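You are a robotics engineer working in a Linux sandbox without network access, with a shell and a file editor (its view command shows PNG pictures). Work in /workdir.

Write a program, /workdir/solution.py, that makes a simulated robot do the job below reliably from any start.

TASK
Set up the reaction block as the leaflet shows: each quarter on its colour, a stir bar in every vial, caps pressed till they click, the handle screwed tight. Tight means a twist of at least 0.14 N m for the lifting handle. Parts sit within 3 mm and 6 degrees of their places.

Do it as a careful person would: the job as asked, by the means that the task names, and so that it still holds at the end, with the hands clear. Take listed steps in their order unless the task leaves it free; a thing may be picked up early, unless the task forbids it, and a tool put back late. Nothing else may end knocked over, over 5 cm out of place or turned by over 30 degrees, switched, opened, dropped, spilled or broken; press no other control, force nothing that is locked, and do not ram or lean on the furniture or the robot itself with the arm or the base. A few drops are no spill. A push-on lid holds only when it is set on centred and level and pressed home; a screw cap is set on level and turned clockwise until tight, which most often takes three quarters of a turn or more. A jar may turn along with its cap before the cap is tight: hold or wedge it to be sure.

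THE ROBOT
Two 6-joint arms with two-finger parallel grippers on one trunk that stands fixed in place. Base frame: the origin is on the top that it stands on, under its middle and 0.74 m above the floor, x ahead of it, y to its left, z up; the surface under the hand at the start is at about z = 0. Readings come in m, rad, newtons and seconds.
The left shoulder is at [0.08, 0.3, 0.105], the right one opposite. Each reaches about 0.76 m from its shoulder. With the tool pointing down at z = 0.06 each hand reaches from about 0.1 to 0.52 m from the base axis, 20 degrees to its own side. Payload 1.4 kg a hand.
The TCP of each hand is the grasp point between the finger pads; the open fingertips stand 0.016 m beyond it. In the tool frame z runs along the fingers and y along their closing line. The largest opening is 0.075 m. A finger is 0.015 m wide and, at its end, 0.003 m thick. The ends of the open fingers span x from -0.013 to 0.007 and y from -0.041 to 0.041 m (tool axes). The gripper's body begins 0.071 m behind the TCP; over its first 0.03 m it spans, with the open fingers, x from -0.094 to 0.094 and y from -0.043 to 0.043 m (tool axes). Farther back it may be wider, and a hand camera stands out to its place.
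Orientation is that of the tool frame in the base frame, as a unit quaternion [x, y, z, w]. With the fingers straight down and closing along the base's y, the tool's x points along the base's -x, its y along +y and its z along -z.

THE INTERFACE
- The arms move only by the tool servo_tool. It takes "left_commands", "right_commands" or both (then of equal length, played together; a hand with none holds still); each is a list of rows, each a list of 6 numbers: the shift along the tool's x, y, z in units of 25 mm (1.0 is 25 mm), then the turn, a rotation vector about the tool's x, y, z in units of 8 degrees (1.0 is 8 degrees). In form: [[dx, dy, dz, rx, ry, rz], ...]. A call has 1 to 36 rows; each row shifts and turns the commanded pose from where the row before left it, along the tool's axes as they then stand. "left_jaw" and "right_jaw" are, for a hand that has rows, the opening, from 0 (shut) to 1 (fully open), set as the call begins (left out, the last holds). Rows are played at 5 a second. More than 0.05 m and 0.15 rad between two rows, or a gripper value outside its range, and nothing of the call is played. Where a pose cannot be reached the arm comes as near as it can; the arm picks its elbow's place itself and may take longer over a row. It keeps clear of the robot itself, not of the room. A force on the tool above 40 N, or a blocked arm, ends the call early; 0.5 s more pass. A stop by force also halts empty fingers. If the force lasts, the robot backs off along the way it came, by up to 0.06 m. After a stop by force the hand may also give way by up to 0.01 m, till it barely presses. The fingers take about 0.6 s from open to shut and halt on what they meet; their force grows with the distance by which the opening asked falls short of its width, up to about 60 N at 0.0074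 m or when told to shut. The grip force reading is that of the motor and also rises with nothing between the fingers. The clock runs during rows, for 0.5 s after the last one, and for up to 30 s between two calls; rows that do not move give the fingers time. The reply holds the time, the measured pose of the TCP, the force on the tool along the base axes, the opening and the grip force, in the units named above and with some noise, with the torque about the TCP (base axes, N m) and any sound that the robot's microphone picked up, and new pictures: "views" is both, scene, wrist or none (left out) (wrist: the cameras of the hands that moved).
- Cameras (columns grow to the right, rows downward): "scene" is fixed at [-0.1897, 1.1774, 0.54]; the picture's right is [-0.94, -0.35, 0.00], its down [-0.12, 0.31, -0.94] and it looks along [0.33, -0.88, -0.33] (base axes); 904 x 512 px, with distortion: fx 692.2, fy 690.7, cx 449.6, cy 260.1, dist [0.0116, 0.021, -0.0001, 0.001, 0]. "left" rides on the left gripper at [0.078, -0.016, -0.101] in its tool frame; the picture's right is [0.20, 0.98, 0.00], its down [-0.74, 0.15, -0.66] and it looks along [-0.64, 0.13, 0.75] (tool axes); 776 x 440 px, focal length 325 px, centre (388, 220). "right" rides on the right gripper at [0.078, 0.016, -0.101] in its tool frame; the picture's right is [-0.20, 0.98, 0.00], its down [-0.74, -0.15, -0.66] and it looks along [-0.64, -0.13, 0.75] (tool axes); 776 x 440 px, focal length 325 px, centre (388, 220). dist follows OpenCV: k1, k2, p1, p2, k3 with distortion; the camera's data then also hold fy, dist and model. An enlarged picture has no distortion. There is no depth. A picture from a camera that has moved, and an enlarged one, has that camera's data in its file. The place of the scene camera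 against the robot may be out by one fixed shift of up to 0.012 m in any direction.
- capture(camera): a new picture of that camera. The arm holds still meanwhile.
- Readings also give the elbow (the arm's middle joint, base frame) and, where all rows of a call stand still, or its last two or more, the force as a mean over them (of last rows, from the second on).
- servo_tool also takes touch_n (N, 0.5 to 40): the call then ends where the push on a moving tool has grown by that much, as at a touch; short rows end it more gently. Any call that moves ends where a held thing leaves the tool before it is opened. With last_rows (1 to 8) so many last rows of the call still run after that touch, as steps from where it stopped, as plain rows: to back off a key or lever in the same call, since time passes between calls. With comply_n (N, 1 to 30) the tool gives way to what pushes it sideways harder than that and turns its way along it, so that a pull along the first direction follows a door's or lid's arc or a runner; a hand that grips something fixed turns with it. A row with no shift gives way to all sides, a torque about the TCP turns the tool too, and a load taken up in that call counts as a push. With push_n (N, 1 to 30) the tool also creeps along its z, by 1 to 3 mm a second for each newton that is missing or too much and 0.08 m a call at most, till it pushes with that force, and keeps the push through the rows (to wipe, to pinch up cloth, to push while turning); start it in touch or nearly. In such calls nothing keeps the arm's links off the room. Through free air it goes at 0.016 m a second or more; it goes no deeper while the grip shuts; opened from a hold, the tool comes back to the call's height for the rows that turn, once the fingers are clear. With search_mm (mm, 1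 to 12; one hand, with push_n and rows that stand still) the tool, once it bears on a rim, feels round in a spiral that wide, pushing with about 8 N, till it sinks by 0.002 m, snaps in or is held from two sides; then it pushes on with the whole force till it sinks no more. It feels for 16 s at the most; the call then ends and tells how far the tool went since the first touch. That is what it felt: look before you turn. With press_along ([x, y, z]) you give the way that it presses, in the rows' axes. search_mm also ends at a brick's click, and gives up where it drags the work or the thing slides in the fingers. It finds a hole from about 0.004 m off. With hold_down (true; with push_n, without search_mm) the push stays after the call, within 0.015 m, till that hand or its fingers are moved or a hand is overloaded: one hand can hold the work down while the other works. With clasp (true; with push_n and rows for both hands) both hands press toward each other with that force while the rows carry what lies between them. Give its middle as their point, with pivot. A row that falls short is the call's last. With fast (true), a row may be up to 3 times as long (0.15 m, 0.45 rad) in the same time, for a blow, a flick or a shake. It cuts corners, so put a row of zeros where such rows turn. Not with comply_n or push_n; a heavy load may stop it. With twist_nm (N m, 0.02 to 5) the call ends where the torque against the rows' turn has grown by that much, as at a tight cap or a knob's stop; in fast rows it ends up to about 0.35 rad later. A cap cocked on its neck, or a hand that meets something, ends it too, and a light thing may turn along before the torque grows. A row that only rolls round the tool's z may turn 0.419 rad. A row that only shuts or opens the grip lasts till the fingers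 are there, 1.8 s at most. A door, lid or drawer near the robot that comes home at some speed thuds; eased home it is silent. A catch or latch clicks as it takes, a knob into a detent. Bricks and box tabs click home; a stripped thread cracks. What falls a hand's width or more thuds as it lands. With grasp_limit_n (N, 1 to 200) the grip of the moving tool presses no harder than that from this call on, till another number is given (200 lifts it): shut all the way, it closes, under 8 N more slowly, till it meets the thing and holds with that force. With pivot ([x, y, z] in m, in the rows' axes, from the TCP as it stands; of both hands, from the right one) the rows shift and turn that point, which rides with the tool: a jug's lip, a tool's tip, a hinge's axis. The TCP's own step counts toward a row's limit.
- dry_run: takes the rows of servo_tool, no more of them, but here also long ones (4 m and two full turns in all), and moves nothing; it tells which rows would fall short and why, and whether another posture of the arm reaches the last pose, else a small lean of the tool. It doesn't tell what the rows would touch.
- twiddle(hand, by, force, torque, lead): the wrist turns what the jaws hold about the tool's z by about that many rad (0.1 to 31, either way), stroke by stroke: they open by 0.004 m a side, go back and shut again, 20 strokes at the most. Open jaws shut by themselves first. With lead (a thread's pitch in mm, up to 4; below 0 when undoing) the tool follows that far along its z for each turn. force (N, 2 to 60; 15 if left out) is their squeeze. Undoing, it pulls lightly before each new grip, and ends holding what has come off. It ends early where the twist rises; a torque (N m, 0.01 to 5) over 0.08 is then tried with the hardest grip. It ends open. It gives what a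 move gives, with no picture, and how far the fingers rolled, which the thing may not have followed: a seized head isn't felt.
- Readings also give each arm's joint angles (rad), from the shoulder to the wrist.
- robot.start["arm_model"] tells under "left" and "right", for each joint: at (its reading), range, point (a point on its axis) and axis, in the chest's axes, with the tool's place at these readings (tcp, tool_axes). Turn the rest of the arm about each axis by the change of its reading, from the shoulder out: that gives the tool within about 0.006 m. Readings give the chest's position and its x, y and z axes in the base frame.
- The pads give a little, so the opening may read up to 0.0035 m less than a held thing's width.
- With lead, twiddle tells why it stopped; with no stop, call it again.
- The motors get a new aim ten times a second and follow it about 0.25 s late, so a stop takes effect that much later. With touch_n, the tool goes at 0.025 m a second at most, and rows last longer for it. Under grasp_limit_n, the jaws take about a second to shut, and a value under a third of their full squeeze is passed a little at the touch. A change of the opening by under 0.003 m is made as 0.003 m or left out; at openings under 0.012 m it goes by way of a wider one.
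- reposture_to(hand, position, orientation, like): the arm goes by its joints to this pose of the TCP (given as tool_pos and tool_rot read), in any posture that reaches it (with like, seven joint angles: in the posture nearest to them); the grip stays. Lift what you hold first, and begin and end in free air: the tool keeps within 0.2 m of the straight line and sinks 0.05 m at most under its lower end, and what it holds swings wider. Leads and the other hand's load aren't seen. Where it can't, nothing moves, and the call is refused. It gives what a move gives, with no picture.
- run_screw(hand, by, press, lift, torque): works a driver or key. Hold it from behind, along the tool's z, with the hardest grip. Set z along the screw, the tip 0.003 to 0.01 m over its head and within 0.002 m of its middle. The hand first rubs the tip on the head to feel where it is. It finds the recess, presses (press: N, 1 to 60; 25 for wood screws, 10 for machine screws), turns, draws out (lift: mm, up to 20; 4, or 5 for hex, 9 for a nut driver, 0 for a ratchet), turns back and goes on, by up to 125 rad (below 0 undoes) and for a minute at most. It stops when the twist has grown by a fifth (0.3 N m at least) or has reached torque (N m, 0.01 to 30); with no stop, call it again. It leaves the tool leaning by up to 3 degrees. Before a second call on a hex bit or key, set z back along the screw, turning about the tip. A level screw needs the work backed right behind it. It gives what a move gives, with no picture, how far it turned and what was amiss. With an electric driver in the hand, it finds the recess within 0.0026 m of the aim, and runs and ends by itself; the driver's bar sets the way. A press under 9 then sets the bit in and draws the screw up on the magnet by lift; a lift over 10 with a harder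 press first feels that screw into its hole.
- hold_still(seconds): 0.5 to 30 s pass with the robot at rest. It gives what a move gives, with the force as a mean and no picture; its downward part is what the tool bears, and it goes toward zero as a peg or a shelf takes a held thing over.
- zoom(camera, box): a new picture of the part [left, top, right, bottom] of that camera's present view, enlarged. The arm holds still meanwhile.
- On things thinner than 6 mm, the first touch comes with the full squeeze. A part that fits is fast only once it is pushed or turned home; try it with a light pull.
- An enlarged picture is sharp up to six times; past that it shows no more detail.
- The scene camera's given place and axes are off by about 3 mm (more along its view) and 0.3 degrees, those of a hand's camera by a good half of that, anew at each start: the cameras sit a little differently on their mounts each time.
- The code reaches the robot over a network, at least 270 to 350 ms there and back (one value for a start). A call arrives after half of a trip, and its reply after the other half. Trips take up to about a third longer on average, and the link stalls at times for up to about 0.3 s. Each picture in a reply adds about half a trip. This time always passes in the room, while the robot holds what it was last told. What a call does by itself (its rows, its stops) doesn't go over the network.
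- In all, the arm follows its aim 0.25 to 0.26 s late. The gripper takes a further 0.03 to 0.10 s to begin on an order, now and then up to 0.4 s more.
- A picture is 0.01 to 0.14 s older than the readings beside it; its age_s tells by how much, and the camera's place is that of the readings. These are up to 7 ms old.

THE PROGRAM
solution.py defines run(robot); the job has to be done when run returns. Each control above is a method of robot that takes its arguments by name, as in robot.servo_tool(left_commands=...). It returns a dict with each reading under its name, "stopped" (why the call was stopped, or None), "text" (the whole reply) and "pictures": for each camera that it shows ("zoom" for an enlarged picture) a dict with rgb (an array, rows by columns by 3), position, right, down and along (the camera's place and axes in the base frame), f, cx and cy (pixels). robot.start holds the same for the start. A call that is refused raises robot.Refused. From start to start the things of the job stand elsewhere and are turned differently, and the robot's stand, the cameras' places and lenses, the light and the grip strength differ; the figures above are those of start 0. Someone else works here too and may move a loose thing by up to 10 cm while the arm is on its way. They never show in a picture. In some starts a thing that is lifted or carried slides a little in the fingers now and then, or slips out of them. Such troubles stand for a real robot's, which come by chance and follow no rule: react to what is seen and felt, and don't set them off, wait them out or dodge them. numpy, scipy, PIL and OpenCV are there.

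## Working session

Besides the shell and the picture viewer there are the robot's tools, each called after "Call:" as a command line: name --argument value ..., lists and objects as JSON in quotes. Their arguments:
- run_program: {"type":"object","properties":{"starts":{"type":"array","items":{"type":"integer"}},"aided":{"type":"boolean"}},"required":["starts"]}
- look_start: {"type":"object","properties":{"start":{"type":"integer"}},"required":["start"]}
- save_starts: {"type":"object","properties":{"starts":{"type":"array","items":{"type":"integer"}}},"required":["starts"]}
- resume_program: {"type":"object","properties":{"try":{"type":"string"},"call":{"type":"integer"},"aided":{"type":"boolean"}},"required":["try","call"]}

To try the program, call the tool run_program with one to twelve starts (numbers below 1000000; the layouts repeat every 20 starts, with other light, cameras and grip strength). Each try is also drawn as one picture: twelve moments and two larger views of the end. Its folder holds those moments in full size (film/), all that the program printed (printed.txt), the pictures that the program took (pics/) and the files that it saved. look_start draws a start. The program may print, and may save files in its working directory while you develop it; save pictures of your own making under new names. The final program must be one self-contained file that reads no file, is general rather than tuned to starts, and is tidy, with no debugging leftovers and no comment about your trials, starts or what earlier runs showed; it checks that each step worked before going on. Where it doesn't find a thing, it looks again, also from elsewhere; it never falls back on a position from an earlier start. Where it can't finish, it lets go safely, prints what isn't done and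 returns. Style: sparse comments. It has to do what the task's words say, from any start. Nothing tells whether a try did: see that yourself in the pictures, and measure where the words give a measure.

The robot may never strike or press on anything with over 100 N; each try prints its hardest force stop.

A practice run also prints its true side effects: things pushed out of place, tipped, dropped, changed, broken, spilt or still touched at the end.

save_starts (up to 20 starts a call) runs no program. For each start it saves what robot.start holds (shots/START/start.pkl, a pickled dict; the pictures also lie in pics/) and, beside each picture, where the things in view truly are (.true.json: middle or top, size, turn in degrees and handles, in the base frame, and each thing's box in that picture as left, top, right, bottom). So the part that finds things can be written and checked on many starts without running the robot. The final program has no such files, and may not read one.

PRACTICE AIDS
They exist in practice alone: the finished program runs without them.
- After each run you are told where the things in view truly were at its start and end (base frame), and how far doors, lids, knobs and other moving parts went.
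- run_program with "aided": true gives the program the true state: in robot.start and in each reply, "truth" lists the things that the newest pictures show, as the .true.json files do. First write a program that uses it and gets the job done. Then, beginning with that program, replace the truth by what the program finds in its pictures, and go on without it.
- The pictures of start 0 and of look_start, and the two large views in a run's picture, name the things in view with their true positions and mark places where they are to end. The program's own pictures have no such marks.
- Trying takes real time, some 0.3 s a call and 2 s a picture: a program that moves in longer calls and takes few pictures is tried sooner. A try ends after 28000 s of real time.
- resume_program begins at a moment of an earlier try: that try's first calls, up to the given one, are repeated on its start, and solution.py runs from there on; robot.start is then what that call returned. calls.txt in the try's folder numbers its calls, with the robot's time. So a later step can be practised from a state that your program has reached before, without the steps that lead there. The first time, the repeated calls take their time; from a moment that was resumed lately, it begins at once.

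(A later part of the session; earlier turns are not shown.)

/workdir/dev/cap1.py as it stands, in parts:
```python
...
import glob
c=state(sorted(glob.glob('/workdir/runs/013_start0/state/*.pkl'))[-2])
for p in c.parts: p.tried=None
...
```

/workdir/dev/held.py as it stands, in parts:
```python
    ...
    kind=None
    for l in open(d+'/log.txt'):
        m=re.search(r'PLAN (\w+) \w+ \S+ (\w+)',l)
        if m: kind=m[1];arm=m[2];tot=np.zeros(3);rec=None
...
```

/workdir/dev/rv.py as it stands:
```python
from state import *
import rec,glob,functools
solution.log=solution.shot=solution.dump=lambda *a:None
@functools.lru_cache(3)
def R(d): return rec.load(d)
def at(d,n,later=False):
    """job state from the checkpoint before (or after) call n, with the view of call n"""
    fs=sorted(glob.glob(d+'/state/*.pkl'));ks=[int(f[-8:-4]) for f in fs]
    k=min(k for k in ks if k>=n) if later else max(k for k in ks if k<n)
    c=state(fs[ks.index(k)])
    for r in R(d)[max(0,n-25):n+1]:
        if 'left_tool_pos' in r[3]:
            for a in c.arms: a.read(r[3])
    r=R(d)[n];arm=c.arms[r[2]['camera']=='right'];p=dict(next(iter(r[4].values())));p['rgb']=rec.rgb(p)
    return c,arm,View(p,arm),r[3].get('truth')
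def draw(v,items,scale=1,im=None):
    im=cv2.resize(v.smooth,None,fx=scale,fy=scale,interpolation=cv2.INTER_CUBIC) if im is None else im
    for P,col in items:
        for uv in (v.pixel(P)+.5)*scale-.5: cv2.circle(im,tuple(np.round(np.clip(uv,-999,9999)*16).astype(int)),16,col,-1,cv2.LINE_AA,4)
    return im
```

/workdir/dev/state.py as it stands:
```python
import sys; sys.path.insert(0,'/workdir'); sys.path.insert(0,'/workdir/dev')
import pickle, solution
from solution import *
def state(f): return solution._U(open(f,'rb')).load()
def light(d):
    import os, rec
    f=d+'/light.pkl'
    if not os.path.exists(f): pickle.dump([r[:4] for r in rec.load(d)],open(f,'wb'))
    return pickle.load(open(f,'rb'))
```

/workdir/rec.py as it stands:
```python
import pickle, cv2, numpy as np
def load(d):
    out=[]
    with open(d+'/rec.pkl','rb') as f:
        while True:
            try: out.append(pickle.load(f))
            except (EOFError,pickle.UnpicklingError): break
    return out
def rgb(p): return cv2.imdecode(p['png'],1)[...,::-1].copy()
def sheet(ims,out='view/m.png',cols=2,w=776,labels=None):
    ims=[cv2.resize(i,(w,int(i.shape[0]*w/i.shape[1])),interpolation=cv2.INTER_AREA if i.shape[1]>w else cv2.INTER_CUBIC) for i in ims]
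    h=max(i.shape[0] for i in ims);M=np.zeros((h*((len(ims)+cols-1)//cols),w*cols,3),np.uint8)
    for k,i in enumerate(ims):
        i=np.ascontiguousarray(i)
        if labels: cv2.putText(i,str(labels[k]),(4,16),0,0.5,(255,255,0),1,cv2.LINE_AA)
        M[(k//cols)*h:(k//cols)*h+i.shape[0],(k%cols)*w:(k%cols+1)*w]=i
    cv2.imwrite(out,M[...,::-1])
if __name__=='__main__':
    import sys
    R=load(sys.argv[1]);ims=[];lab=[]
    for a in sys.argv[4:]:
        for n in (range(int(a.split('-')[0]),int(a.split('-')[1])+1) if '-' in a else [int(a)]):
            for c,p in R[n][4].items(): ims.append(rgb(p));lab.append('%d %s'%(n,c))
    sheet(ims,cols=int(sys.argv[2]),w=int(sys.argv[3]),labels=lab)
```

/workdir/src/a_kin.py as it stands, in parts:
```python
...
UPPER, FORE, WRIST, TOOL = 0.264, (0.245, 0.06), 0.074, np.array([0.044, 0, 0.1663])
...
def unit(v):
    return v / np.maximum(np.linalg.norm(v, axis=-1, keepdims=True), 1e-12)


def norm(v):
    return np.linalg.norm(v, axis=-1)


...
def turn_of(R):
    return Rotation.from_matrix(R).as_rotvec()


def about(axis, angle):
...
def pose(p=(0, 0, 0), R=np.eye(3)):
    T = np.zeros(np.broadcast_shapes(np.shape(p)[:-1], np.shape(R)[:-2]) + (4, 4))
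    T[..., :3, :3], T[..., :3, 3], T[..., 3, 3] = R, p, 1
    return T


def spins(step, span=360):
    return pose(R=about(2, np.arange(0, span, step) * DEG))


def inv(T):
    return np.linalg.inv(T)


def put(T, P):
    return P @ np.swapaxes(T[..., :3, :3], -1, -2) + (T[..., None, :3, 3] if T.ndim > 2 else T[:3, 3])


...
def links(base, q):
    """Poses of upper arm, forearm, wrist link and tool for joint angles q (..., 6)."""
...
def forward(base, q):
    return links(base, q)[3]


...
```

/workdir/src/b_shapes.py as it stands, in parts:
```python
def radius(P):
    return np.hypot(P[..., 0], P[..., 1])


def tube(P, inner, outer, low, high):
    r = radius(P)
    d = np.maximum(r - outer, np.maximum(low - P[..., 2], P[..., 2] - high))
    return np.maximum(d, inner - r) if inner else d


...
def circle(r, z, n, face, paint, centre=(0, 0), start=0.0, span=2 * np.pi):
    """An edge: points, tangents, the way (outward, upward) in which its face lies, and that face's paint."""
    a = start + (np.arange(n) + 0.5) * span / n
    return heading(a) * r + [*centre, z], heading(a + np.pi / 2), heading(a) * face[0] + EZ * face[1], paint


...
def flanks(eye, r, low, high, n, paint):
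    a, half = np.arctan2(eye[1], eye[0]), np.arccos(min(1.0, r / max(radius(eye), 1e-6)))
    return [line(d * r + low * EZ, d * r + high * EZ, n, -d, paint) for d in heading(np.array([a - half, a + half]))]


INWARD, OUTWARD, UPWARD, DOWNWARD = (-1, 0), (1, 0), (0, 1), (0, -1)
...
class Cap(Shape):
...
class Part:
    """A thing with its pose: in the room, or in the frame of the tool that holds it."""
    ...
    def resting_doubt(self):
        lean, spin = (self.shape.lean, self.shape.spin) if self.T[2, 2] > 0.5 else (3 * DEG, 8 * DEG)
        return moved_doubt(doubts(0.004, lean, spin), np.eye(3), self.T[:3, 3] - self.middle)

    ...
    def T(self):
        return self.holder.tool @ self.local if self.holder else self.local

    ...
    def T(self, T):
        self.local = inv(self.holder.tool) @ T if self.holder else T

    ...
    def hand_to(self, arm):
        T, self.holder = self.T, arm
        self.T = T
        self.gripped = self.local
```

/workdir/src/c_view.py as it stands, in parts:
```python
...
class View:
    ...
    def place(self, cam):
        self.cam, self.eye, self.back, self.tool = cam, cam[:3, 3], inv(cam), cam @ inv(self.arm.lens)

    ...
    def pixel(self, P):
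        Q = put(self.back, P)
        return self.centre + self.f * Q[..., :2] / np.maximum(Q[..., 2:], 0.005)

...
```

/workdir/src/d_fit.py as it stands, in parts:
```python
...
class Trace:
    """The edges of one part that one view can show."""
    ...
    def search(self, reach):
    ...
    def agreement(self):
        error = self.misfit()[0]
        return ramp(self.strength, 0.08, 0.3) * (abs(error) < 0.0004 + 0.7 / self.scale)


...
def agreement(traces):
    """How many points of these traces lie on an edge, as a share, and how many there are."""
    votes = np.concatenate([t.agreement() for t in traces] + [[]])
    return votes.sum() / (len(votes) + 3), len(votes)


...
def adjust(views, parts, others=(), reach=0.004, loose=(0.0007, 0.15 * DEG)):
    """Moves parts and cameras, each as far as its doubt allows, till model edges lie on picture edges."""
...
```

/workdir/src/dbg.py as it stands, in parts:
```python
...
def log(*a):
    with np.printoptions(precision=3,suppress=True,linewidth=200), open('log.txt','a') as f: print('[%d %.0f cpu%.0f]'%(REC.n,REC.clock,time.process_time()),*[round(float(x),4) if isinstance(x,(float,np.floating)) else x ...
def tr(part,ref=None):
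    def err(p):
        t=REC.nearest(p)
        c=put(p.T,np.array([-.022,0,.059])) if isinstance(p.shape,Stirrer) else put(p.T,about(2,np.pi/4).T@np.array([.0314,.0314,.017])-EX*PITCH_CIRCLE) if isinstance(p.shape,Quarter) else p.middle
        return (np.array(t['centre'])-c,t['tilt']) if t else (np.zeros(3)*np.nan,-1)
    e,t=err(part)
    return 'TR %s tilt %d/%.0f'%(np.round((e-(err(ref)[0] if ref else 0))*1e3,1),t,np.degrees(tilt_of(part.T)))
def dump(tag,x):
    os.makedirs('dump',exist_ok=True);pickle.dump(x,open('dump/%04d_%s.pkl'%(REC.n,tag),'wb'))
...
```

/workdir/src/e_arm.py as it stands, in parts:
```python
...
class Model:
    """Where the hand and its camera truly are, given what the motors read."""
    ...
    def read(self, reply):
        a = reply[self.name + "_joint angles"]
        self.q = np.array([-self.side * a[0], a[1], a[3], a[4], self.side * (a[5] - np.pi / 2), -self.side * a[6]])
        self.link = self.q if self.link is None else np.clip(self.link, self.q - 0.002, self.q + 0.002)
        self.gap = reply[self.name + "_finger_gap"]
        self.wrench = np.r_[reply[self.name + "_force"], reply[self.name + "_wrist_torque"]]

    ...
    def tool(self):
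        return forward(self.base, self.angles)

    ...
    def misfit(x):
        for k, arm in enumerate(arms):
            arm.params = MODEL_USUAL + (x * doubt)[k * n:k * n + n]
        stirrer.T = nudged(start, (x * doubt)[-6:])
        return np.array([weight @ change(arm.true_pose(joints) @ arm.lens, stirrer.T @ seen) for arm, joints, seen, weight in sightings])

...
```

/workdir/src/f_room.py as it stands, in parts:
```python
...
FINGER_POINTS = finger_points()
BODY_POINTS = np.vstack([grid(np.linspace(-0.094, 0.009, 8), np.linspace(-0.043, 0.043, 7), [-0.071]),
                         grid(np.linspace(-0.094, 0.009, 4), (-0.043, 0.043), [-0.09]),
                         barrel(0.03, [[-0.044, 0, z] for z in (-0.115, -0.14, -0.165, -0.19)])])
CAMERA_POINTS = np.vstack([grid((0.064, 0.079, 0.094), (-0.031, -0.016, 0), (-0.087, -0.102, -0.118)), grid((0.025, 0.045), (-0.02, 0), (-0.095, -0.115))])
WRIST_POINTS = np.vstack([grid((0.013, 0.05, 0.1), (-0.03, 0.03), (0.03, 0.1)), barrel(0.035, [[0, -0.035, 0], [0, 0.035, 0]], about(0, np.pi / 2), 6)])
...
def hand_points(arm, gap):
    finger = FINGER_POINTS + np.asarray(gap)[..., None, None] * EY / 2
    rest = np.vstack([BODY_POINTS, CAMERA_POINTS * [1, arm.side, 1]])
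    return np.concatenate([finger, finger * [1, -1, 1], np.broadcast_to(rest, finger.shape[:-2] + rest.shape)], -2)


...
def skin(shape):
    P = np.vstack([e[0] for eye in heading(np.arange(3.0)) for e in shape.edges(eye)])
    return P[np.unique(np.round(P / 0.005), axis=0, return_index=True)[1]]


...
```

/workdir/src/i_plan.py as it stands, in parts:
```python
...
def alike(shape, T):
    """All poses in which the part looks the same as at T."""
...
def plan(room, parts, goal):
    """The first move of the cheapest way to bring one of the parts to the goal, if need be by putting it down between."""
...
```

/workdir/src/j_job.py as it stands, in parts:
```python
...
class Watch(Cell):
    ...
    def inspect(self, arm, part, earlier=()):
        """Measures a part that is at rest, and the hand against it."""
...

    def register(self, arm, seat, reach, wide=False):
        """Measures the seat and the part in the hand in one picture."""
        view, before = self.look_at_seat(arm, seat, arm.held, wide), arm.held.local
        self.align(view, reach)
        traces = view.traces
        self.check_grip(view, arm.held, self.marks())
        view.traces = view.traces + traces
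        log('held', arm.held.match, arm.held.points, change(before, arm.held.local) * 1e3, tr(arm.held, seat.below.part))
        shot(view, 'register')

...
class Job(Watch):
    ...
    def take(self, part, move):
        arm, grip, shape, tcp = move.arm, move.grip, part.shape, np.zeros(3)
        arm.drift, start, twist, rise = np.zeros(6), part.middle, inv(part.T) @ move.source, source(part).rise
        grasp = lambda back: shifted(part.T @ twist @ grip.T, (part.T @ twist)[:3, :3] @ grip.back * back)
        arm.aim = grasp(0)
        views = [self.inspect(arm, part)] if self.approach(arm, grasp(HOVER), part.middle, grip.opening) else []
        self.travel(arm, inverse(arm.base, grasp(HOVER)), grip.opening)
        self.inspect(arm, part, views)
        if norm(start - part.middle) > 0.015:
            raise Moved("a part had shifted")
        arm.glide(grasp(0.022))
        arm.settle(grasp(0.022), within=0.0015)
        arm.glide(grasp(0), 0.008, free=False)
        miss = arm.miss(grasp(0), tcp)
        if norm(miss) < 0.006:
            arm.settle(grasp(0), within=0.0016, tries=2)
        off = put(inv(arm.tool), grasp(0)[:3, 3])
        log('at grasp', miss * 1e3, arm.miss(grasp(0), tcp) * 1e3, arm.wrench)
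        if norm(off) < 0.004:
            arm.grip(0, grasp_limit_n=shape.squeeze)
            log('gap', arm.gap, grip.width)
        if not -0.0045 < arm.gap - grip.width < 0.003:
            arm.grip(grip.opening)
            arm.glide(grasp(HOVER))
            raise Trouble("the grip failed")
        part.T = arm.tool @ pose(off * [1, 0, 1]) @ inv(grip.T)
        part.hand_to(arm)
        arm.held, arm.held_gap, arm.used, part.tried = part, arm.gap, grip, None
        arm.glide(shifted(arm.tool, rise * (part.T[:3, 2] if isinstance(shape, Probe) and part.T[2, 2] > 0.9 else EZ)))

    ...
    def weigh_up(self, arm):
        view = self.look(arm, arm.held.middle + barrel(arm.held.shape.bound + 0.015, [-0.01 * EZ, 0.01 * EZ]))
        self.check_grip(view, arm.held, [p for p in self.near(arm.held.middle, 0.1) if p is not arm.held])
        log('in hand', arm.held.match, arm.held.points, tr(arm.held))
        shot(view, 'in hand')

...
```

View /workdir/view/m.png

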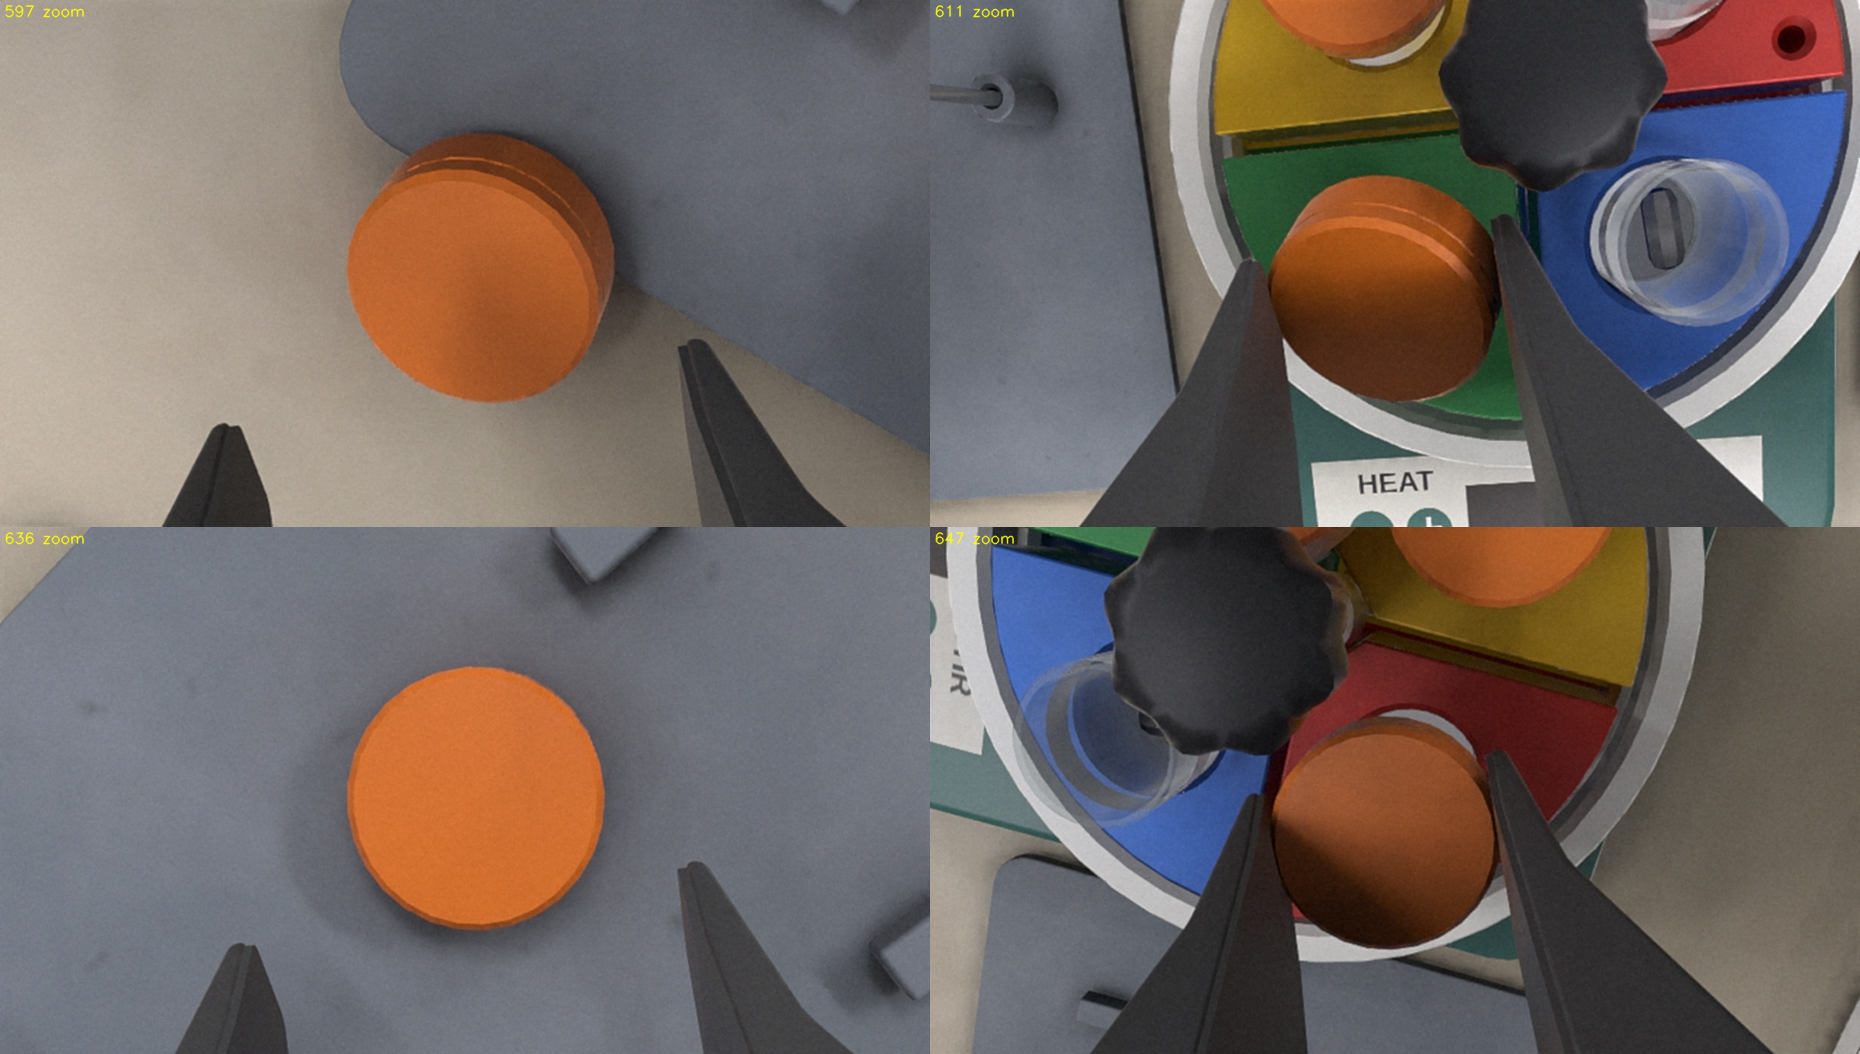

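```bash
cd /workdir
cat > dev/chain.py <<'E'
from rv import *
import os,re
np.set_printoptions(precision=1,suppress=True,linewidth=200)
class FakeREC(Recorder):
    def __init__(s): s.n=0;s.clock=0;s.true=[]
solution.REC=REC=FakeREC()
def episodes(d):
    out=[]
    for l in open(d+'/log.txt'):
        n=int(re.match(r'\[(\d+)',l)[1]) if l[0]=='[' else 0
        m=re.search(r'PLAN (\w+) ',l)
        if m: out.append(dict(d=d,kind=m[1],steps=[],plan=l))
        elif ' inspect ' in l: out[-1]['steps'].append((n,'inspect'))
        elif ' gap ' in l: out[-1]['steps'].append((n,'grip'))
        elif ' held ' in l and 'STOPPED' not in l: out[-1]['steps'].append((n,'register'))
        elif ' in hand ' in l: out[-1]['steps'].append((n,'weigh'))
    return [e for e in out if e['steps']]
def look_state(d,n):
    c,extra=state(glob.glob(d+'/look/%04d_*.pkl'%n)[0]);return c,extra
def view_of(d,n,c):
    r=R(d)[n];arm=c.arms[r[2]['camera']=='right'];p=dict(next(iter(r[4].values())));p['rgb']=rec.rgb(p)
    REC.true=r[3].get('truth') or [];REC.n=n
    return View(p,arm)
def err(p,ref=None):
    s=tr(p,ref);return np.array([float(x) for x in s[s.index('[')+1:s.index(']')].split()]),s.split('tilt')[1]
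def resim(e,show=None):
    """re-runs perception; yields (n, tag, job, part, view)"""
    d=e['d'];n0=e['steps'][0][0];c,extra=look_state(d,n0);part=extra['part'];arm=c.arms[R(d)[n0][2]['camera']=='right'];last=n0;views=[]
    c.seek=lambda *a:None;c.follow_holder=lambda *a:None
    for n,tag in e['steps']:
        for r in R(d)[last+1:n+1]:
            if 'left_tool_pos' in r[3]:
                for a in c.arms: a.read(r[3])
        last=n
        if tag=='grip':
            nxt=[k for k,t in e['steps'] if k>n]
            if not nxt: return
            o,x=look_state(d,nxt[0]);oa=o.arms[arm.side<0]
            if not oa.held: return
            grip=oa.used;cands=alike(part.shape,part.T);cands=cands[:,None]@(spins(1,10) if part.shape.symmetric else np.eye(4)[None]);cands=cands.reshape(-1,4,4)
            G=cands@grip.T;G=G[norm((G-arm.tool)[:,:3,:3].reshape(-1,9)).argmin()]
            D=inv(arm.tool)@G;off=D[:3,3];pitch=turn_of(D[:3,:3])[1]
            part.T=arm.tool@pose(off*[1,0,1],about(1,pitch))@inv(grip.T);part.hand_to(arm);arm.held,arm.used=part,grip
            continue
        v=view_of(d,n,c);c.look=lambda *a,**k:v
        try:
            if tag=='inspect': views=[c.inspect(arm,part,views)]
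            elif tag=='weigh': c.weigh_up(arm)
            else:
                o,x=look_state(d,n);seat=next(s for k in c.steps for s,t in zip(c.steps[k],o.steps[k]) if t is x['seat']);e['seat']=seat
                c.register(arm,seat,x['reach'])
        except Moved:
            yield n,'moved',c,part,v;return
        yield n,tag,c,part,v
def overlay(v,part,others=(),size=300,pad=0.008):
    t=Trace(v,part,others);t.search(0.0003);ok=t.agreement();uv=v.pixel(put(part.T,skin(part.shape)))
    mid=(uv.min(0)+uv.max(0))/2;half=np.ptp(uv,axis=0).max()/2+pad*v.f/norm(v.eye-part.middle);k=size/2/half
    A=np.array([[k,0,size/2-k*mid[0]],[0,k,size/2-k*mid[1]]]);im=cv2.warpAffine(v.smooth,A,(size,size),flags=cv2.INTER_CUBIC)
    for p,o in zip(t.uv@A[:,:2].T+A[:,2],ok): cv2.circle(im,tuple(np.round(np.clip(p,-999,9999)*16).astype(int)),18,(0,255,0) if o>.5 else (255,0,255),-1,cv2.LINE_AA,4)
    return im
E
cat /tmp/r0.txt /tmp/r1.txt; cat dev/short1.py
```

```text
3 ok 721
1 ok 695
0 ok 638
5 ok 767
7 ok 624
8 ok 647
from state import *
import glob
np.set_printoptions(precision=2,suppress=True,linewidth=200)
class A: pass
def parts(a):
    upper,fore,wrist,tool=links(a.base,a.q);o=[]
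    for P in (hand_points(a,.046)[:2*len(FINGER_POINTS)],BODY_POINTS,CAMERA_POINTS*[1,a.side,1]):
        W=put(tool,P);o+=[tube(put(inv(upper),W),0,.04,0,UPPER).min(),tube(W-a.base,0,.05,0,.15).min(),min(tube(W,0,.06,0,.08).min(),tube(W,0,.045,0,.6).min())]
    return np.array(o)*1e3
ok=[]
for d in sorted(glob.glob('/workdir/runs/01[23]_start*')):
    last=None
    for r in light(d):
        if r[1]!='servo_tool' or 'refused' in r[3]: continue
        h='left' if 'left_commands' in r[2] else 'right';a=Model.__new__(Model);a.name=h;a.side=1 if h=='left' else -1;a.base=np.array([.06,.3*a.side,0]);a.link=None;a.read(r[3])
        m=[v for k,v in r[3].items() if 'out of reach' in k]
        if m:
            if last is None or abs(a.q-last).max()>.05: print(d[-10:],r[0],h[0],len(r[2][h+'_commands']),a.q,parts(a).round().astype(int),m[0][:12],m[0][m[0].find(':')+1:][:60])
            last=a.q
        else: ok.append(parts(a))
print(np.percentile(ok,[0,.2,1,5],0).round())
```

```bash
cd /workdir/dev; cat > short2.py <<'E'
from state import *
import glob
np.set_printoptions(precision=2,suppress=True,linewidth=200)
def parts(a):
    upper,fore,wrist,tool=links(a.base,a.q);o=[]
    for P in (hand_points(a,a.gap)[:2*len(FINGER_POINTS)],BODY_POINTS,CAMERA_POINTS*[1,a.side,1]):
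        W=put(tool,P);o+=[tube(put(inv(upper),W),0,.055,0,UPPER).min(),tube(W-a.base,0,.065,0,.165).min(),tube(W,0,.065,0,.6).min()]
    return np.array(o)*1e3
for d in sorted(glob.glob('/workdir/runs/01[235]_start*')):
    last=None
    for r in light(d):
        if r[1]!='servo_tool' or 'refused' in r[3]: continue
        h='left' if 'left_commands' in r[2] else 'right';a=Model.__new__(Model);a.name=h;a.side=1 if h=='left' else -1;a.base=np.array([.06,.3*a.side,0]);a.link=None;a.read(r[3])
        m=[v for k,v in r[3].items() if 'out of reach' in k]
        if m and 'body' in m[0]:
            if last is None or abs(a.q-last).max()>.08: print(d[-11:],r[0],h[0],a.q,parts(a).round().astype(int),(forward(a.base,a.q)[:3,3]*1e3).round(),round(a.gap*1e3))
            last=a.q
E
python short2.py
```

```text
/013_start0 634 r [ 0.3  -0.58  2.43  1.26  0.04  0.54] [  3  -1 179   4   0 183  21   6 138] [ 143. -243.   76.] 46
/013_start0 645 r [ 0.21 -0.54  2.35  1.37  0.07  0.52] [ -1  -4 188  13   1 191  26  22 141] [ 140. -249.   96.] 46
/013_start2 505 r [ 1.01 -0.46  2.17  0.44 -0.08 -0.02] [223 202 120 180 135 112 124 115 122] [247. -28. 198.] 26
/013_start4 556 r [ 0.1  -0.7   2.6   0.63 -0.08  0.17] [ 76  90 262  58  55 249  26  -1 207] [ 264. -285.   64.] 29
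/013_start4 594 r [-0.25 -0.53  2.51  0.66  0.12 -0.05] [ 84 108 311  82  69 302  13   9 254] [ 271. -335.   60.] 28
/013_start9 115 l [-0.31 -0.41  2.37  0.95 -0.07  0.2 ] [ 70  85 226  75  79 222  -6  -6 229] [228. 243.  67.] 25
/013_start9 652 l [-1.37 -0.38  2.39  0.91  0.01  0.01] [ 75  93   9  78  86  16  -2  -3 114] [ 99. 124.  57.] 46
015_start10 318 r [ 1.07 -0.77  2.7   0.9  -0.59  1.11] [ 42  16 142  29  11 133  54  39  99] [ 179. -207.   34.] 41
015_start11 471 r [ 0.7  -0.9   2.74  0.55 -0.45  0.51] [ 78  70 192  55  29 171  63  23 145] [ 245. -214.   66.] 29
/015_start2 406 r [ 0.46 -0.9   2.75  0.56 -0.3   0.32] [ 85  71 218  50  29 198  48  -2 176] [ 249. -246.   56.] 28
/015_start2 557 r [-0.15 -0.54  2.47  0.72  0.01 -0.01] [ 86 106 297  83  78 294   6   6 246] [ 267. -330.   69.] 46
/015_start5 486 r [ 0.25 -0.78  2.61  0.63 -0.12  0.21] [ 75  85 239  56  47 228  28   0 192] [ 260. -259.   73.] 28
/015_start7 566 r [-0.26 -0.61  2.55  0.74  0.28 -0.56] [ 55  69 286  47  61 290  17   1 296] [ 251. -327.   56.] 46
/015_start9 119 l [-0.31 -0.41  2.37  0.95 -0.07  0.2 ] [ 70  85 226  75  79 221  -5  -6 229] [228. 243.  66.] 25
/015_start9 446 r [ 0.51 -0.87  2.74  0.54 -0.37  0.37] [ 84  73 217  55  33 192  56   7 170] [ 254. -243.   59.] 28
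```

```bash
cd /workdir/dev; cat /tmp/r0.txt /tmp/r1.txt | wc -l; cat > low1.py <<'E'
from chain import *
import sys
for s in sys.argv[1:]:
    d='/workdir/runs/015_start'+s;L=light(d);lines=open(d+'/log.txt').read().split('\n')
    fs=sorted(glob.glob(d+'/state/*.pkl'));c=state(fs[2])
    for i,l in enumerate(lines):
        if 'PLAN' in l: plan=l
        if 'at grasp' in l and ('Vial' in plan and float(plan.split('tilt')[1].split()[0])>45 or 'grip failed' in lines[i+1] and 'out of' not in lines[i-1]):
            n=int(l[1:l.index(' ')]);a=c.arms['right' in plan];a.read(L[n][3]);T=a.tool;F=put(T,hand_points(a,a.gap)[:2*len(FINGER_POINTS)]);z=np.tile(FINGER_POINTS[:,2],2)
            up,fo,wr,_=links(a.base,a.angles)
            print(s,n,plan.split()[4],plan.split('tilt')[1].split()[0],'FAIL' if 'grip failed' in lines[i+1] else 'ok  ',T[:3,3]*1e3,'x',T[:3,0]*10,'z',T[:3,2]*10,'low',np.array([F[z>-.01,2].min(),F[z<-.03,2].min(),put(T,BODY_POINTS)[:,2].min(),put(T,CAMERA_POINTS*[1,a.side,1])[:,2].min(),put(wr,WRIST_POINTS)[:,2].min()])*1e3)
E
python low1.py 1 3 4 5 8 9 10 11
```

```text
7
1 192 Quarter 45.0 FAIL [329.9 381.6  43.5] x [-8.4  1.7 -5.1] z [ 4.5  7.5 -4.9] low [  3.8  18.9  42.7  16.  138.6]
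3 316 Vial 52.5 FAIL [ 426.4 -393.    29.6] x [-1.2  8.   5.9] z [ 1.3  6.1 -7.9] low [  9.9  10.4  22.2 119.1  81.7]
3 322 Vial 60.0 FAIL [ 427.9 -395.5   22.6] x [-0.2  8.4  5.5] z [-0.1  5.5 -8.4] low [  6.4  18.8  30.5 115.8  80.2]
3 329 Vial 60.0 FAIL [ 424.9 -388.2   30.2] x [-2.   8.4  5.1] z [ 2.8  5.5 -7.9] low [  6.8  10.9  23.6 118.  104. ]
3 335 Vial 75.0 ok   [ 425.3 -382.3   22.7] x [-1.2  9.7  2.3] z [ 3.2  2.6 -9.1] low [ -1.3  31.9  51.2 115.  143.9]
3 368 Vial 90.0 ok   [137.2 -74.5  20.9] x [-10.  -1.  -0.] z [  0.   0. -10.] low [  4.8  58.8  91.8 107.4 161.4]
3 382 Vial 52.5 ok   [274.6 460.   23.1] x [ 5.6 -5.7  6. ] z [ 4.3 -4.2 -8. ] low [  7.3  11.8  23.  114.   79.3]
4 341 Vial 112.5 ok   [ 559.1 -275.9   15.7] x [-9.2  0.8 -3.8] z [ 3.8 -0.3 -9.2] low [ -1.8  48.2  77.9  60.3 173.5]
5 322 Vial 52.5 ok   [ 265.4 -283.    64. ] x [-2.2  5.7 -7.9] z [ 2.6 -7.5 -6.1] low [ 48.3  80.9  99.4  42.7 208.2]
5 346 Vial 52.5 ok   [ 353.7 -266.3   60.3] x [-3.2  5.2 -7.9] z [ 3.8 -6.9 -6.1] low [ 44.4  77.2  95.8  39.6 204.9]
5 400 Vial 135.0 ok   [ 558.2 -225.9   10.2] x [-7.  -1.4 -7. ] z [ 6.9  1.3 -7.2] low [ -6.2  32.3  54.5   6.6 162.2]
5 551 Cap 22.5 FAIL [ 252.3 -190.9   25.6] x [-6.1 -7.5  2.4] z [-2.3 -1.3 -9.7] low [  6.5  45.8  67.2 121.6 149.2]
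8 358 Bar 30.0 FAIL [ 273.4 -188.8   35. ] x [ 8.6 -0.9  5.1] z [ 4.9 -1.3 -8.6] low [ 17.5  33.5  45.4 128.  138.1]
9 354 Vial 105.0 ok   [ 194.1 -261.1   26.8] x [-9.6  0.2  2.7] z [-2.7  0.1 -9.6] low [ 10.   49.2  69.6 125.  123.2]
9 502 Cap 15.0 FAIL [340.7  -5.4  38.5] x [7.4 6.6 0.6] z [ 1.6 -0.9 -9.8] low [ 17.9  65.4  95.1 122.7 178.5]
10 290 Vial 60.0 ok   [ 414.6 -277.4   54.1] x [-2.5  4.3 -8.7] z [ 4.3 -7.5 -5. ] low [ 40.   66.9  81.7  16.3 177.5]
10 318 Vial 52.5 FAIL [ 179.3 -211.7   33.2] x [-7.9  0.6 -6. ] z [ 6.  -0.6 -8. ] low [ 16.   58.9  83.9  45.4 176.2]
10 326 Vial 75.0 ok   [ 188.6 -206.7   26.4] x [9.8 0.1 2.2] z [ 2.  -3.5 -9.1] low [  2.4  36.3  56.2 118.6 115.8]
10 355 Vial 120.0 ok   [ 555.2 -121.1   14. ] x [-8.7 -0.3 -5. ] z [ 5.   0.2 -8.7] low [ -3.4  43.4  70.9  42.3 171.6]
11 372 Vial 60.0 FAIL [ 442.9 -409.8   33.2] x [-1.8  8.3  5.2] z [ 2.9  5.5 -7.8] low [  9.8  12.6  25.1 120.6 104.8]
11 378 Vial 75.0 ok   [ 447.7 -397.4   20. ] x [-0.2  9.7  2.5] z [-0.   2.5 -9.7] low [  3.2  43.8  65.4 118.2 133.4]
```

```bash
cd /workdir/dev; cat > capgeo.py <<'E'
from chain import *
data=[]
for s in (0,1,3,5,7,8):
    d='/workdir/runs/015_start%d'%s
    for e in episodes(d):
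        if e['kind']!='Cap': continue
        for n,tag,c,part,v in resim(e):
            if tag=='inspect':
                ob=np.degrees(np.arccos(unit(v.eye-part.middle)@part.T[:3,2]));data.append((s,n,ob,v,part.T))
    R.cache_clear()
for x in data: x[3].arm.cell=None;x[3].traces=None
pickle.dump([(s,n,ob,v.smooth,v.f,v.centre,v.cam,T) for s,n,ob,v,T in data],open('/tmp/capviews.pkl','wb'))
print([(s,n,round(ob)) for s,n,ob,_,_ in data])
ims=[]
for s,n,ob,v,T in sorted(data,key=lambda x:-x[2])[:8]:
    ims.append(overlay(v,Part(Cap(),T),size=460,pad=.003))
rec.sheet(ims,'/workdir/view/m.png',4,460)
E
python capgeo.py
```

```text
[(0, 475, 47), (0, 498, 41), (0, 500, 48), (0, 527, 5), (0, 529, 19), (0, 555, 32), (0, 557, 19), (1, 522, 25), (1, 524, 8), (1, 552, 72), (1, 629, 36), (1, 646, 5), (1, 648, 14), (3, 562, 4), (3, 564, 17), (3, 595, 5), (3, 597, 6), (3, 634, 22), (3, 636, 7), (3, 669, 43), (3, 671, 48), (5, 544, 5), (5, 546, 3), (5, 556, 47), (5, 558, 56), (5, 586, 51), (5, 615, 13), (5, 617, 7), (5, 642, 37), (5, 644, 56), (5, 717, 49), (7, 450, 39), (7, 452, 47), (7, 484, 31), (7, 486, 35), (7, 503, 5), (7, 505, 5), (7, 528, 59), (7, 530, 64), (7, 555, 43), (7, 557, 56), (7, 565, 56), (7, 574, 45), (7, 576, 56), (8, 460, 4), (8, 462, 6), (8, 503, 11), (8, 505, 4), (8, 550, 32), (8, 552, 34), (8, 567, 50), (8, 591, 49), (8, 593, 56)]
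```

View /workdir/view/m.png

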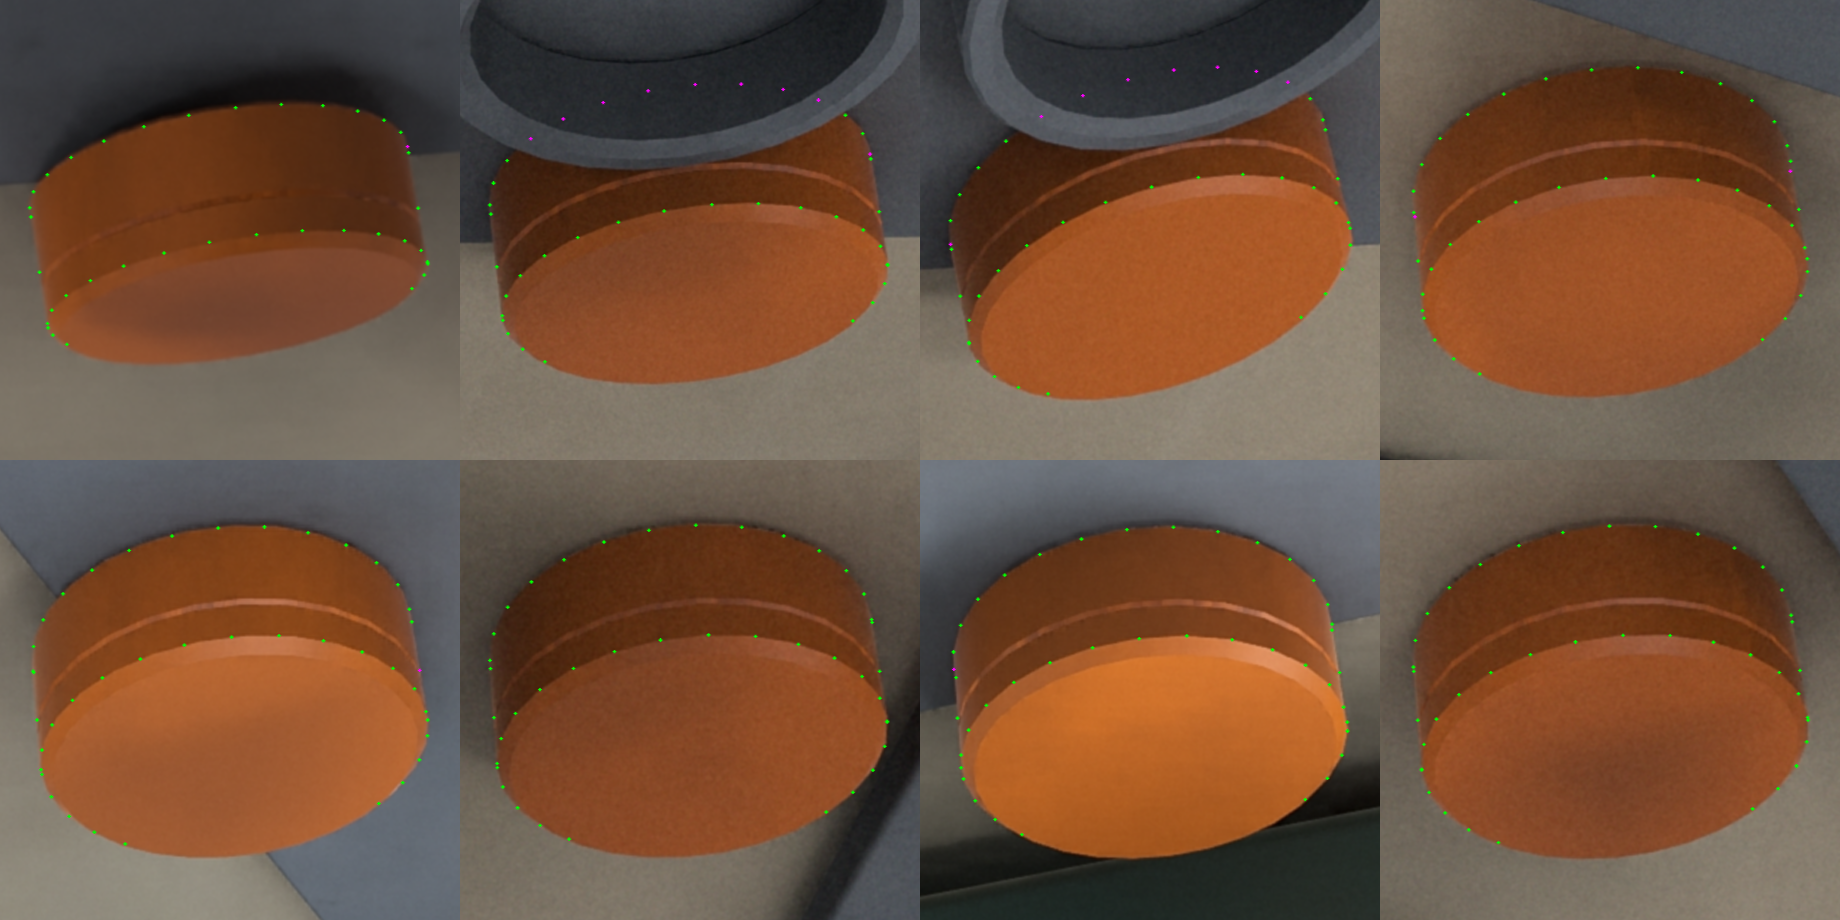

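```bash
cd /workdir/dev; cat > capgeo2.py <<'E'
from chain import *
np.set_printoptions(precision=2,suppress=True,linewidth=200)
D=pickle.load(open('/tmp/capviews.pkl','rb'))
class FA: lens=np.eye(4)
def mk(x):
    s,n,ob,sm,f,ce,cam,T=x;v=View.__new__(View);v.arm=FA();v.smooth,v.f,v.centre=sm,f,ce;v.size=np.array(sm.shape[1::-1]);v.free=np.ones(sm.shape[:2],bool);v.place(cam);return v,T
G=np.array([[.01695,.0001],[.01695,.0075],[.0166,.0108],[.0157,.012]])
class C2(Cap):
    def edges(self,eye):
        return [circle(*G[0],48,UPWARD,'orange'),circle(*G[1],48,DOWNWARD,'orange'),circle(*G[2],48,INWARD,'orange'),circle(*G[3],48,INWARD,'orange'),*flanks(eye,G[0,0],0,G[1,1],4,'orange')]
    def distance(self,P):
        r=radius(P);return np.minimum(tube(P,0,G[0,0],0,G[1,1]),np.maximum(tube(P,0,G[2,0],0,.012),(r-G[2,0]+P[...,2]-G[2,1])*.707))
    def hides(self,P): return self.distance(P)<-0.0001
V=[mk(x) for x in D if x[2]>28];parts=[Part(C2(),T) for v,T in V]
for it in range(5):
    rows=[[] for _ in range(4)];m=[]
    for (v,_),p in zip(V,parts):
        p.doubt=p.resting_doubt();adjust([v],[p],(),0.0006,(1e-6,1e-6));t=v.traces[0];t.search(.0004);e,dirn=t.misfit();m.append(p.match)
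        for k in range(4):
            i=(abs(t.P[:,2]-G[k,1])<1e-6)&(abs(radius(t.P)-G[k,0])<1e-6)&(t.strength>.2)&(abs(e)<.0006)
            d=dirn[i]@p.T[:3,:3];rows[k].append(np.c_[(d*unit(t.P[i]*[1,1,0])).sum(1),d[:,2],e[i]])
    for k in range(4):
        A=np.vstack(rows[k]);x=np.linalg.lstsq(A[:,:2],A[:,2],rcond=None)[0];print(k,len(A),x*1e3,np.std(A[:,2]-A[:,:2]@x)*1e3,end=' | ')
        if k: G[k]+=x*[1,k!=3]
    print(np.mean(m),G.ravel()*1e3)
rec.sheet([overlay(v,p,size=460,pad=.003) for (v,_),p in list(zip(V,parts))[::4][:8]],'/workdir/view/m.png',4,460)
E
python capgeo2.py
```

```text
0 621 [-0.09  0.11] 0.0788387483938463 | 1 741 [-0.02  0.02] 0.1371177496693005 | 2 1247 [0.15 0.  ] 0.1146619402637856 | 3 1222 [ 0.07 -0.1 ] 0.12719316264393224 | 0.8941234368338714 [16.95  0.1  16.93  7.52 16.75 10.8  15.77 12.  ]
0 617 [-0.09  0.1 ] 0.07180856413382739 | 1 714 [-0.04 -0.12] 0.12264010959415662 | 2 1245 [0.07 0.03] 0.08588800635850198 | 3 1228 [ 0.07 -0.07] 0.11286614756111624 | 0.8956769196405067 [16.95  0.1  16.89  7.41 16.81 10.83 15.84 12.  ]
0 621 [-0.09  0.06] 0.07722717742311075 | 1 688 [-0.02 -0.08] 0.11975125210594724 | 2 1244 [0.05 0.02] 0.07323885542890267 | 3 1233 [ 0.05 -0.05] 0.11079802735488553 | 0.8953581797611445 [16.95  0.1  16.87  7.33 16.87 10.84 15.89 12.  ]
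0 618 [-0.08  0.03] 0.0783839461413229 | 1 682 [ 0.   -0.05] 0.12541317830135165 | 2 1243 [0.04 0.01] 0.065026378333726 | 3 1236 [ 0.04 -0.04] 0.10926857843555397 | 0.8951349317616762 [16.95  0.1  16.87  7.28 16.91 10.86 15.94 12.  ]
0 624 [-0.08  0.01] 0.07993725865869175 | 1 675 [ 0.   -0.04] 0.1254859869012399 | 2 1240 [0.03 0.01] 0.05940515953602037 | 3 1238 [ 0.03 -0.03] 0.10773530656189446 | 0.8974054660424708 [16.95  0.1  16.87  7.24 16.94 10.86 15.97 12.  ]
```

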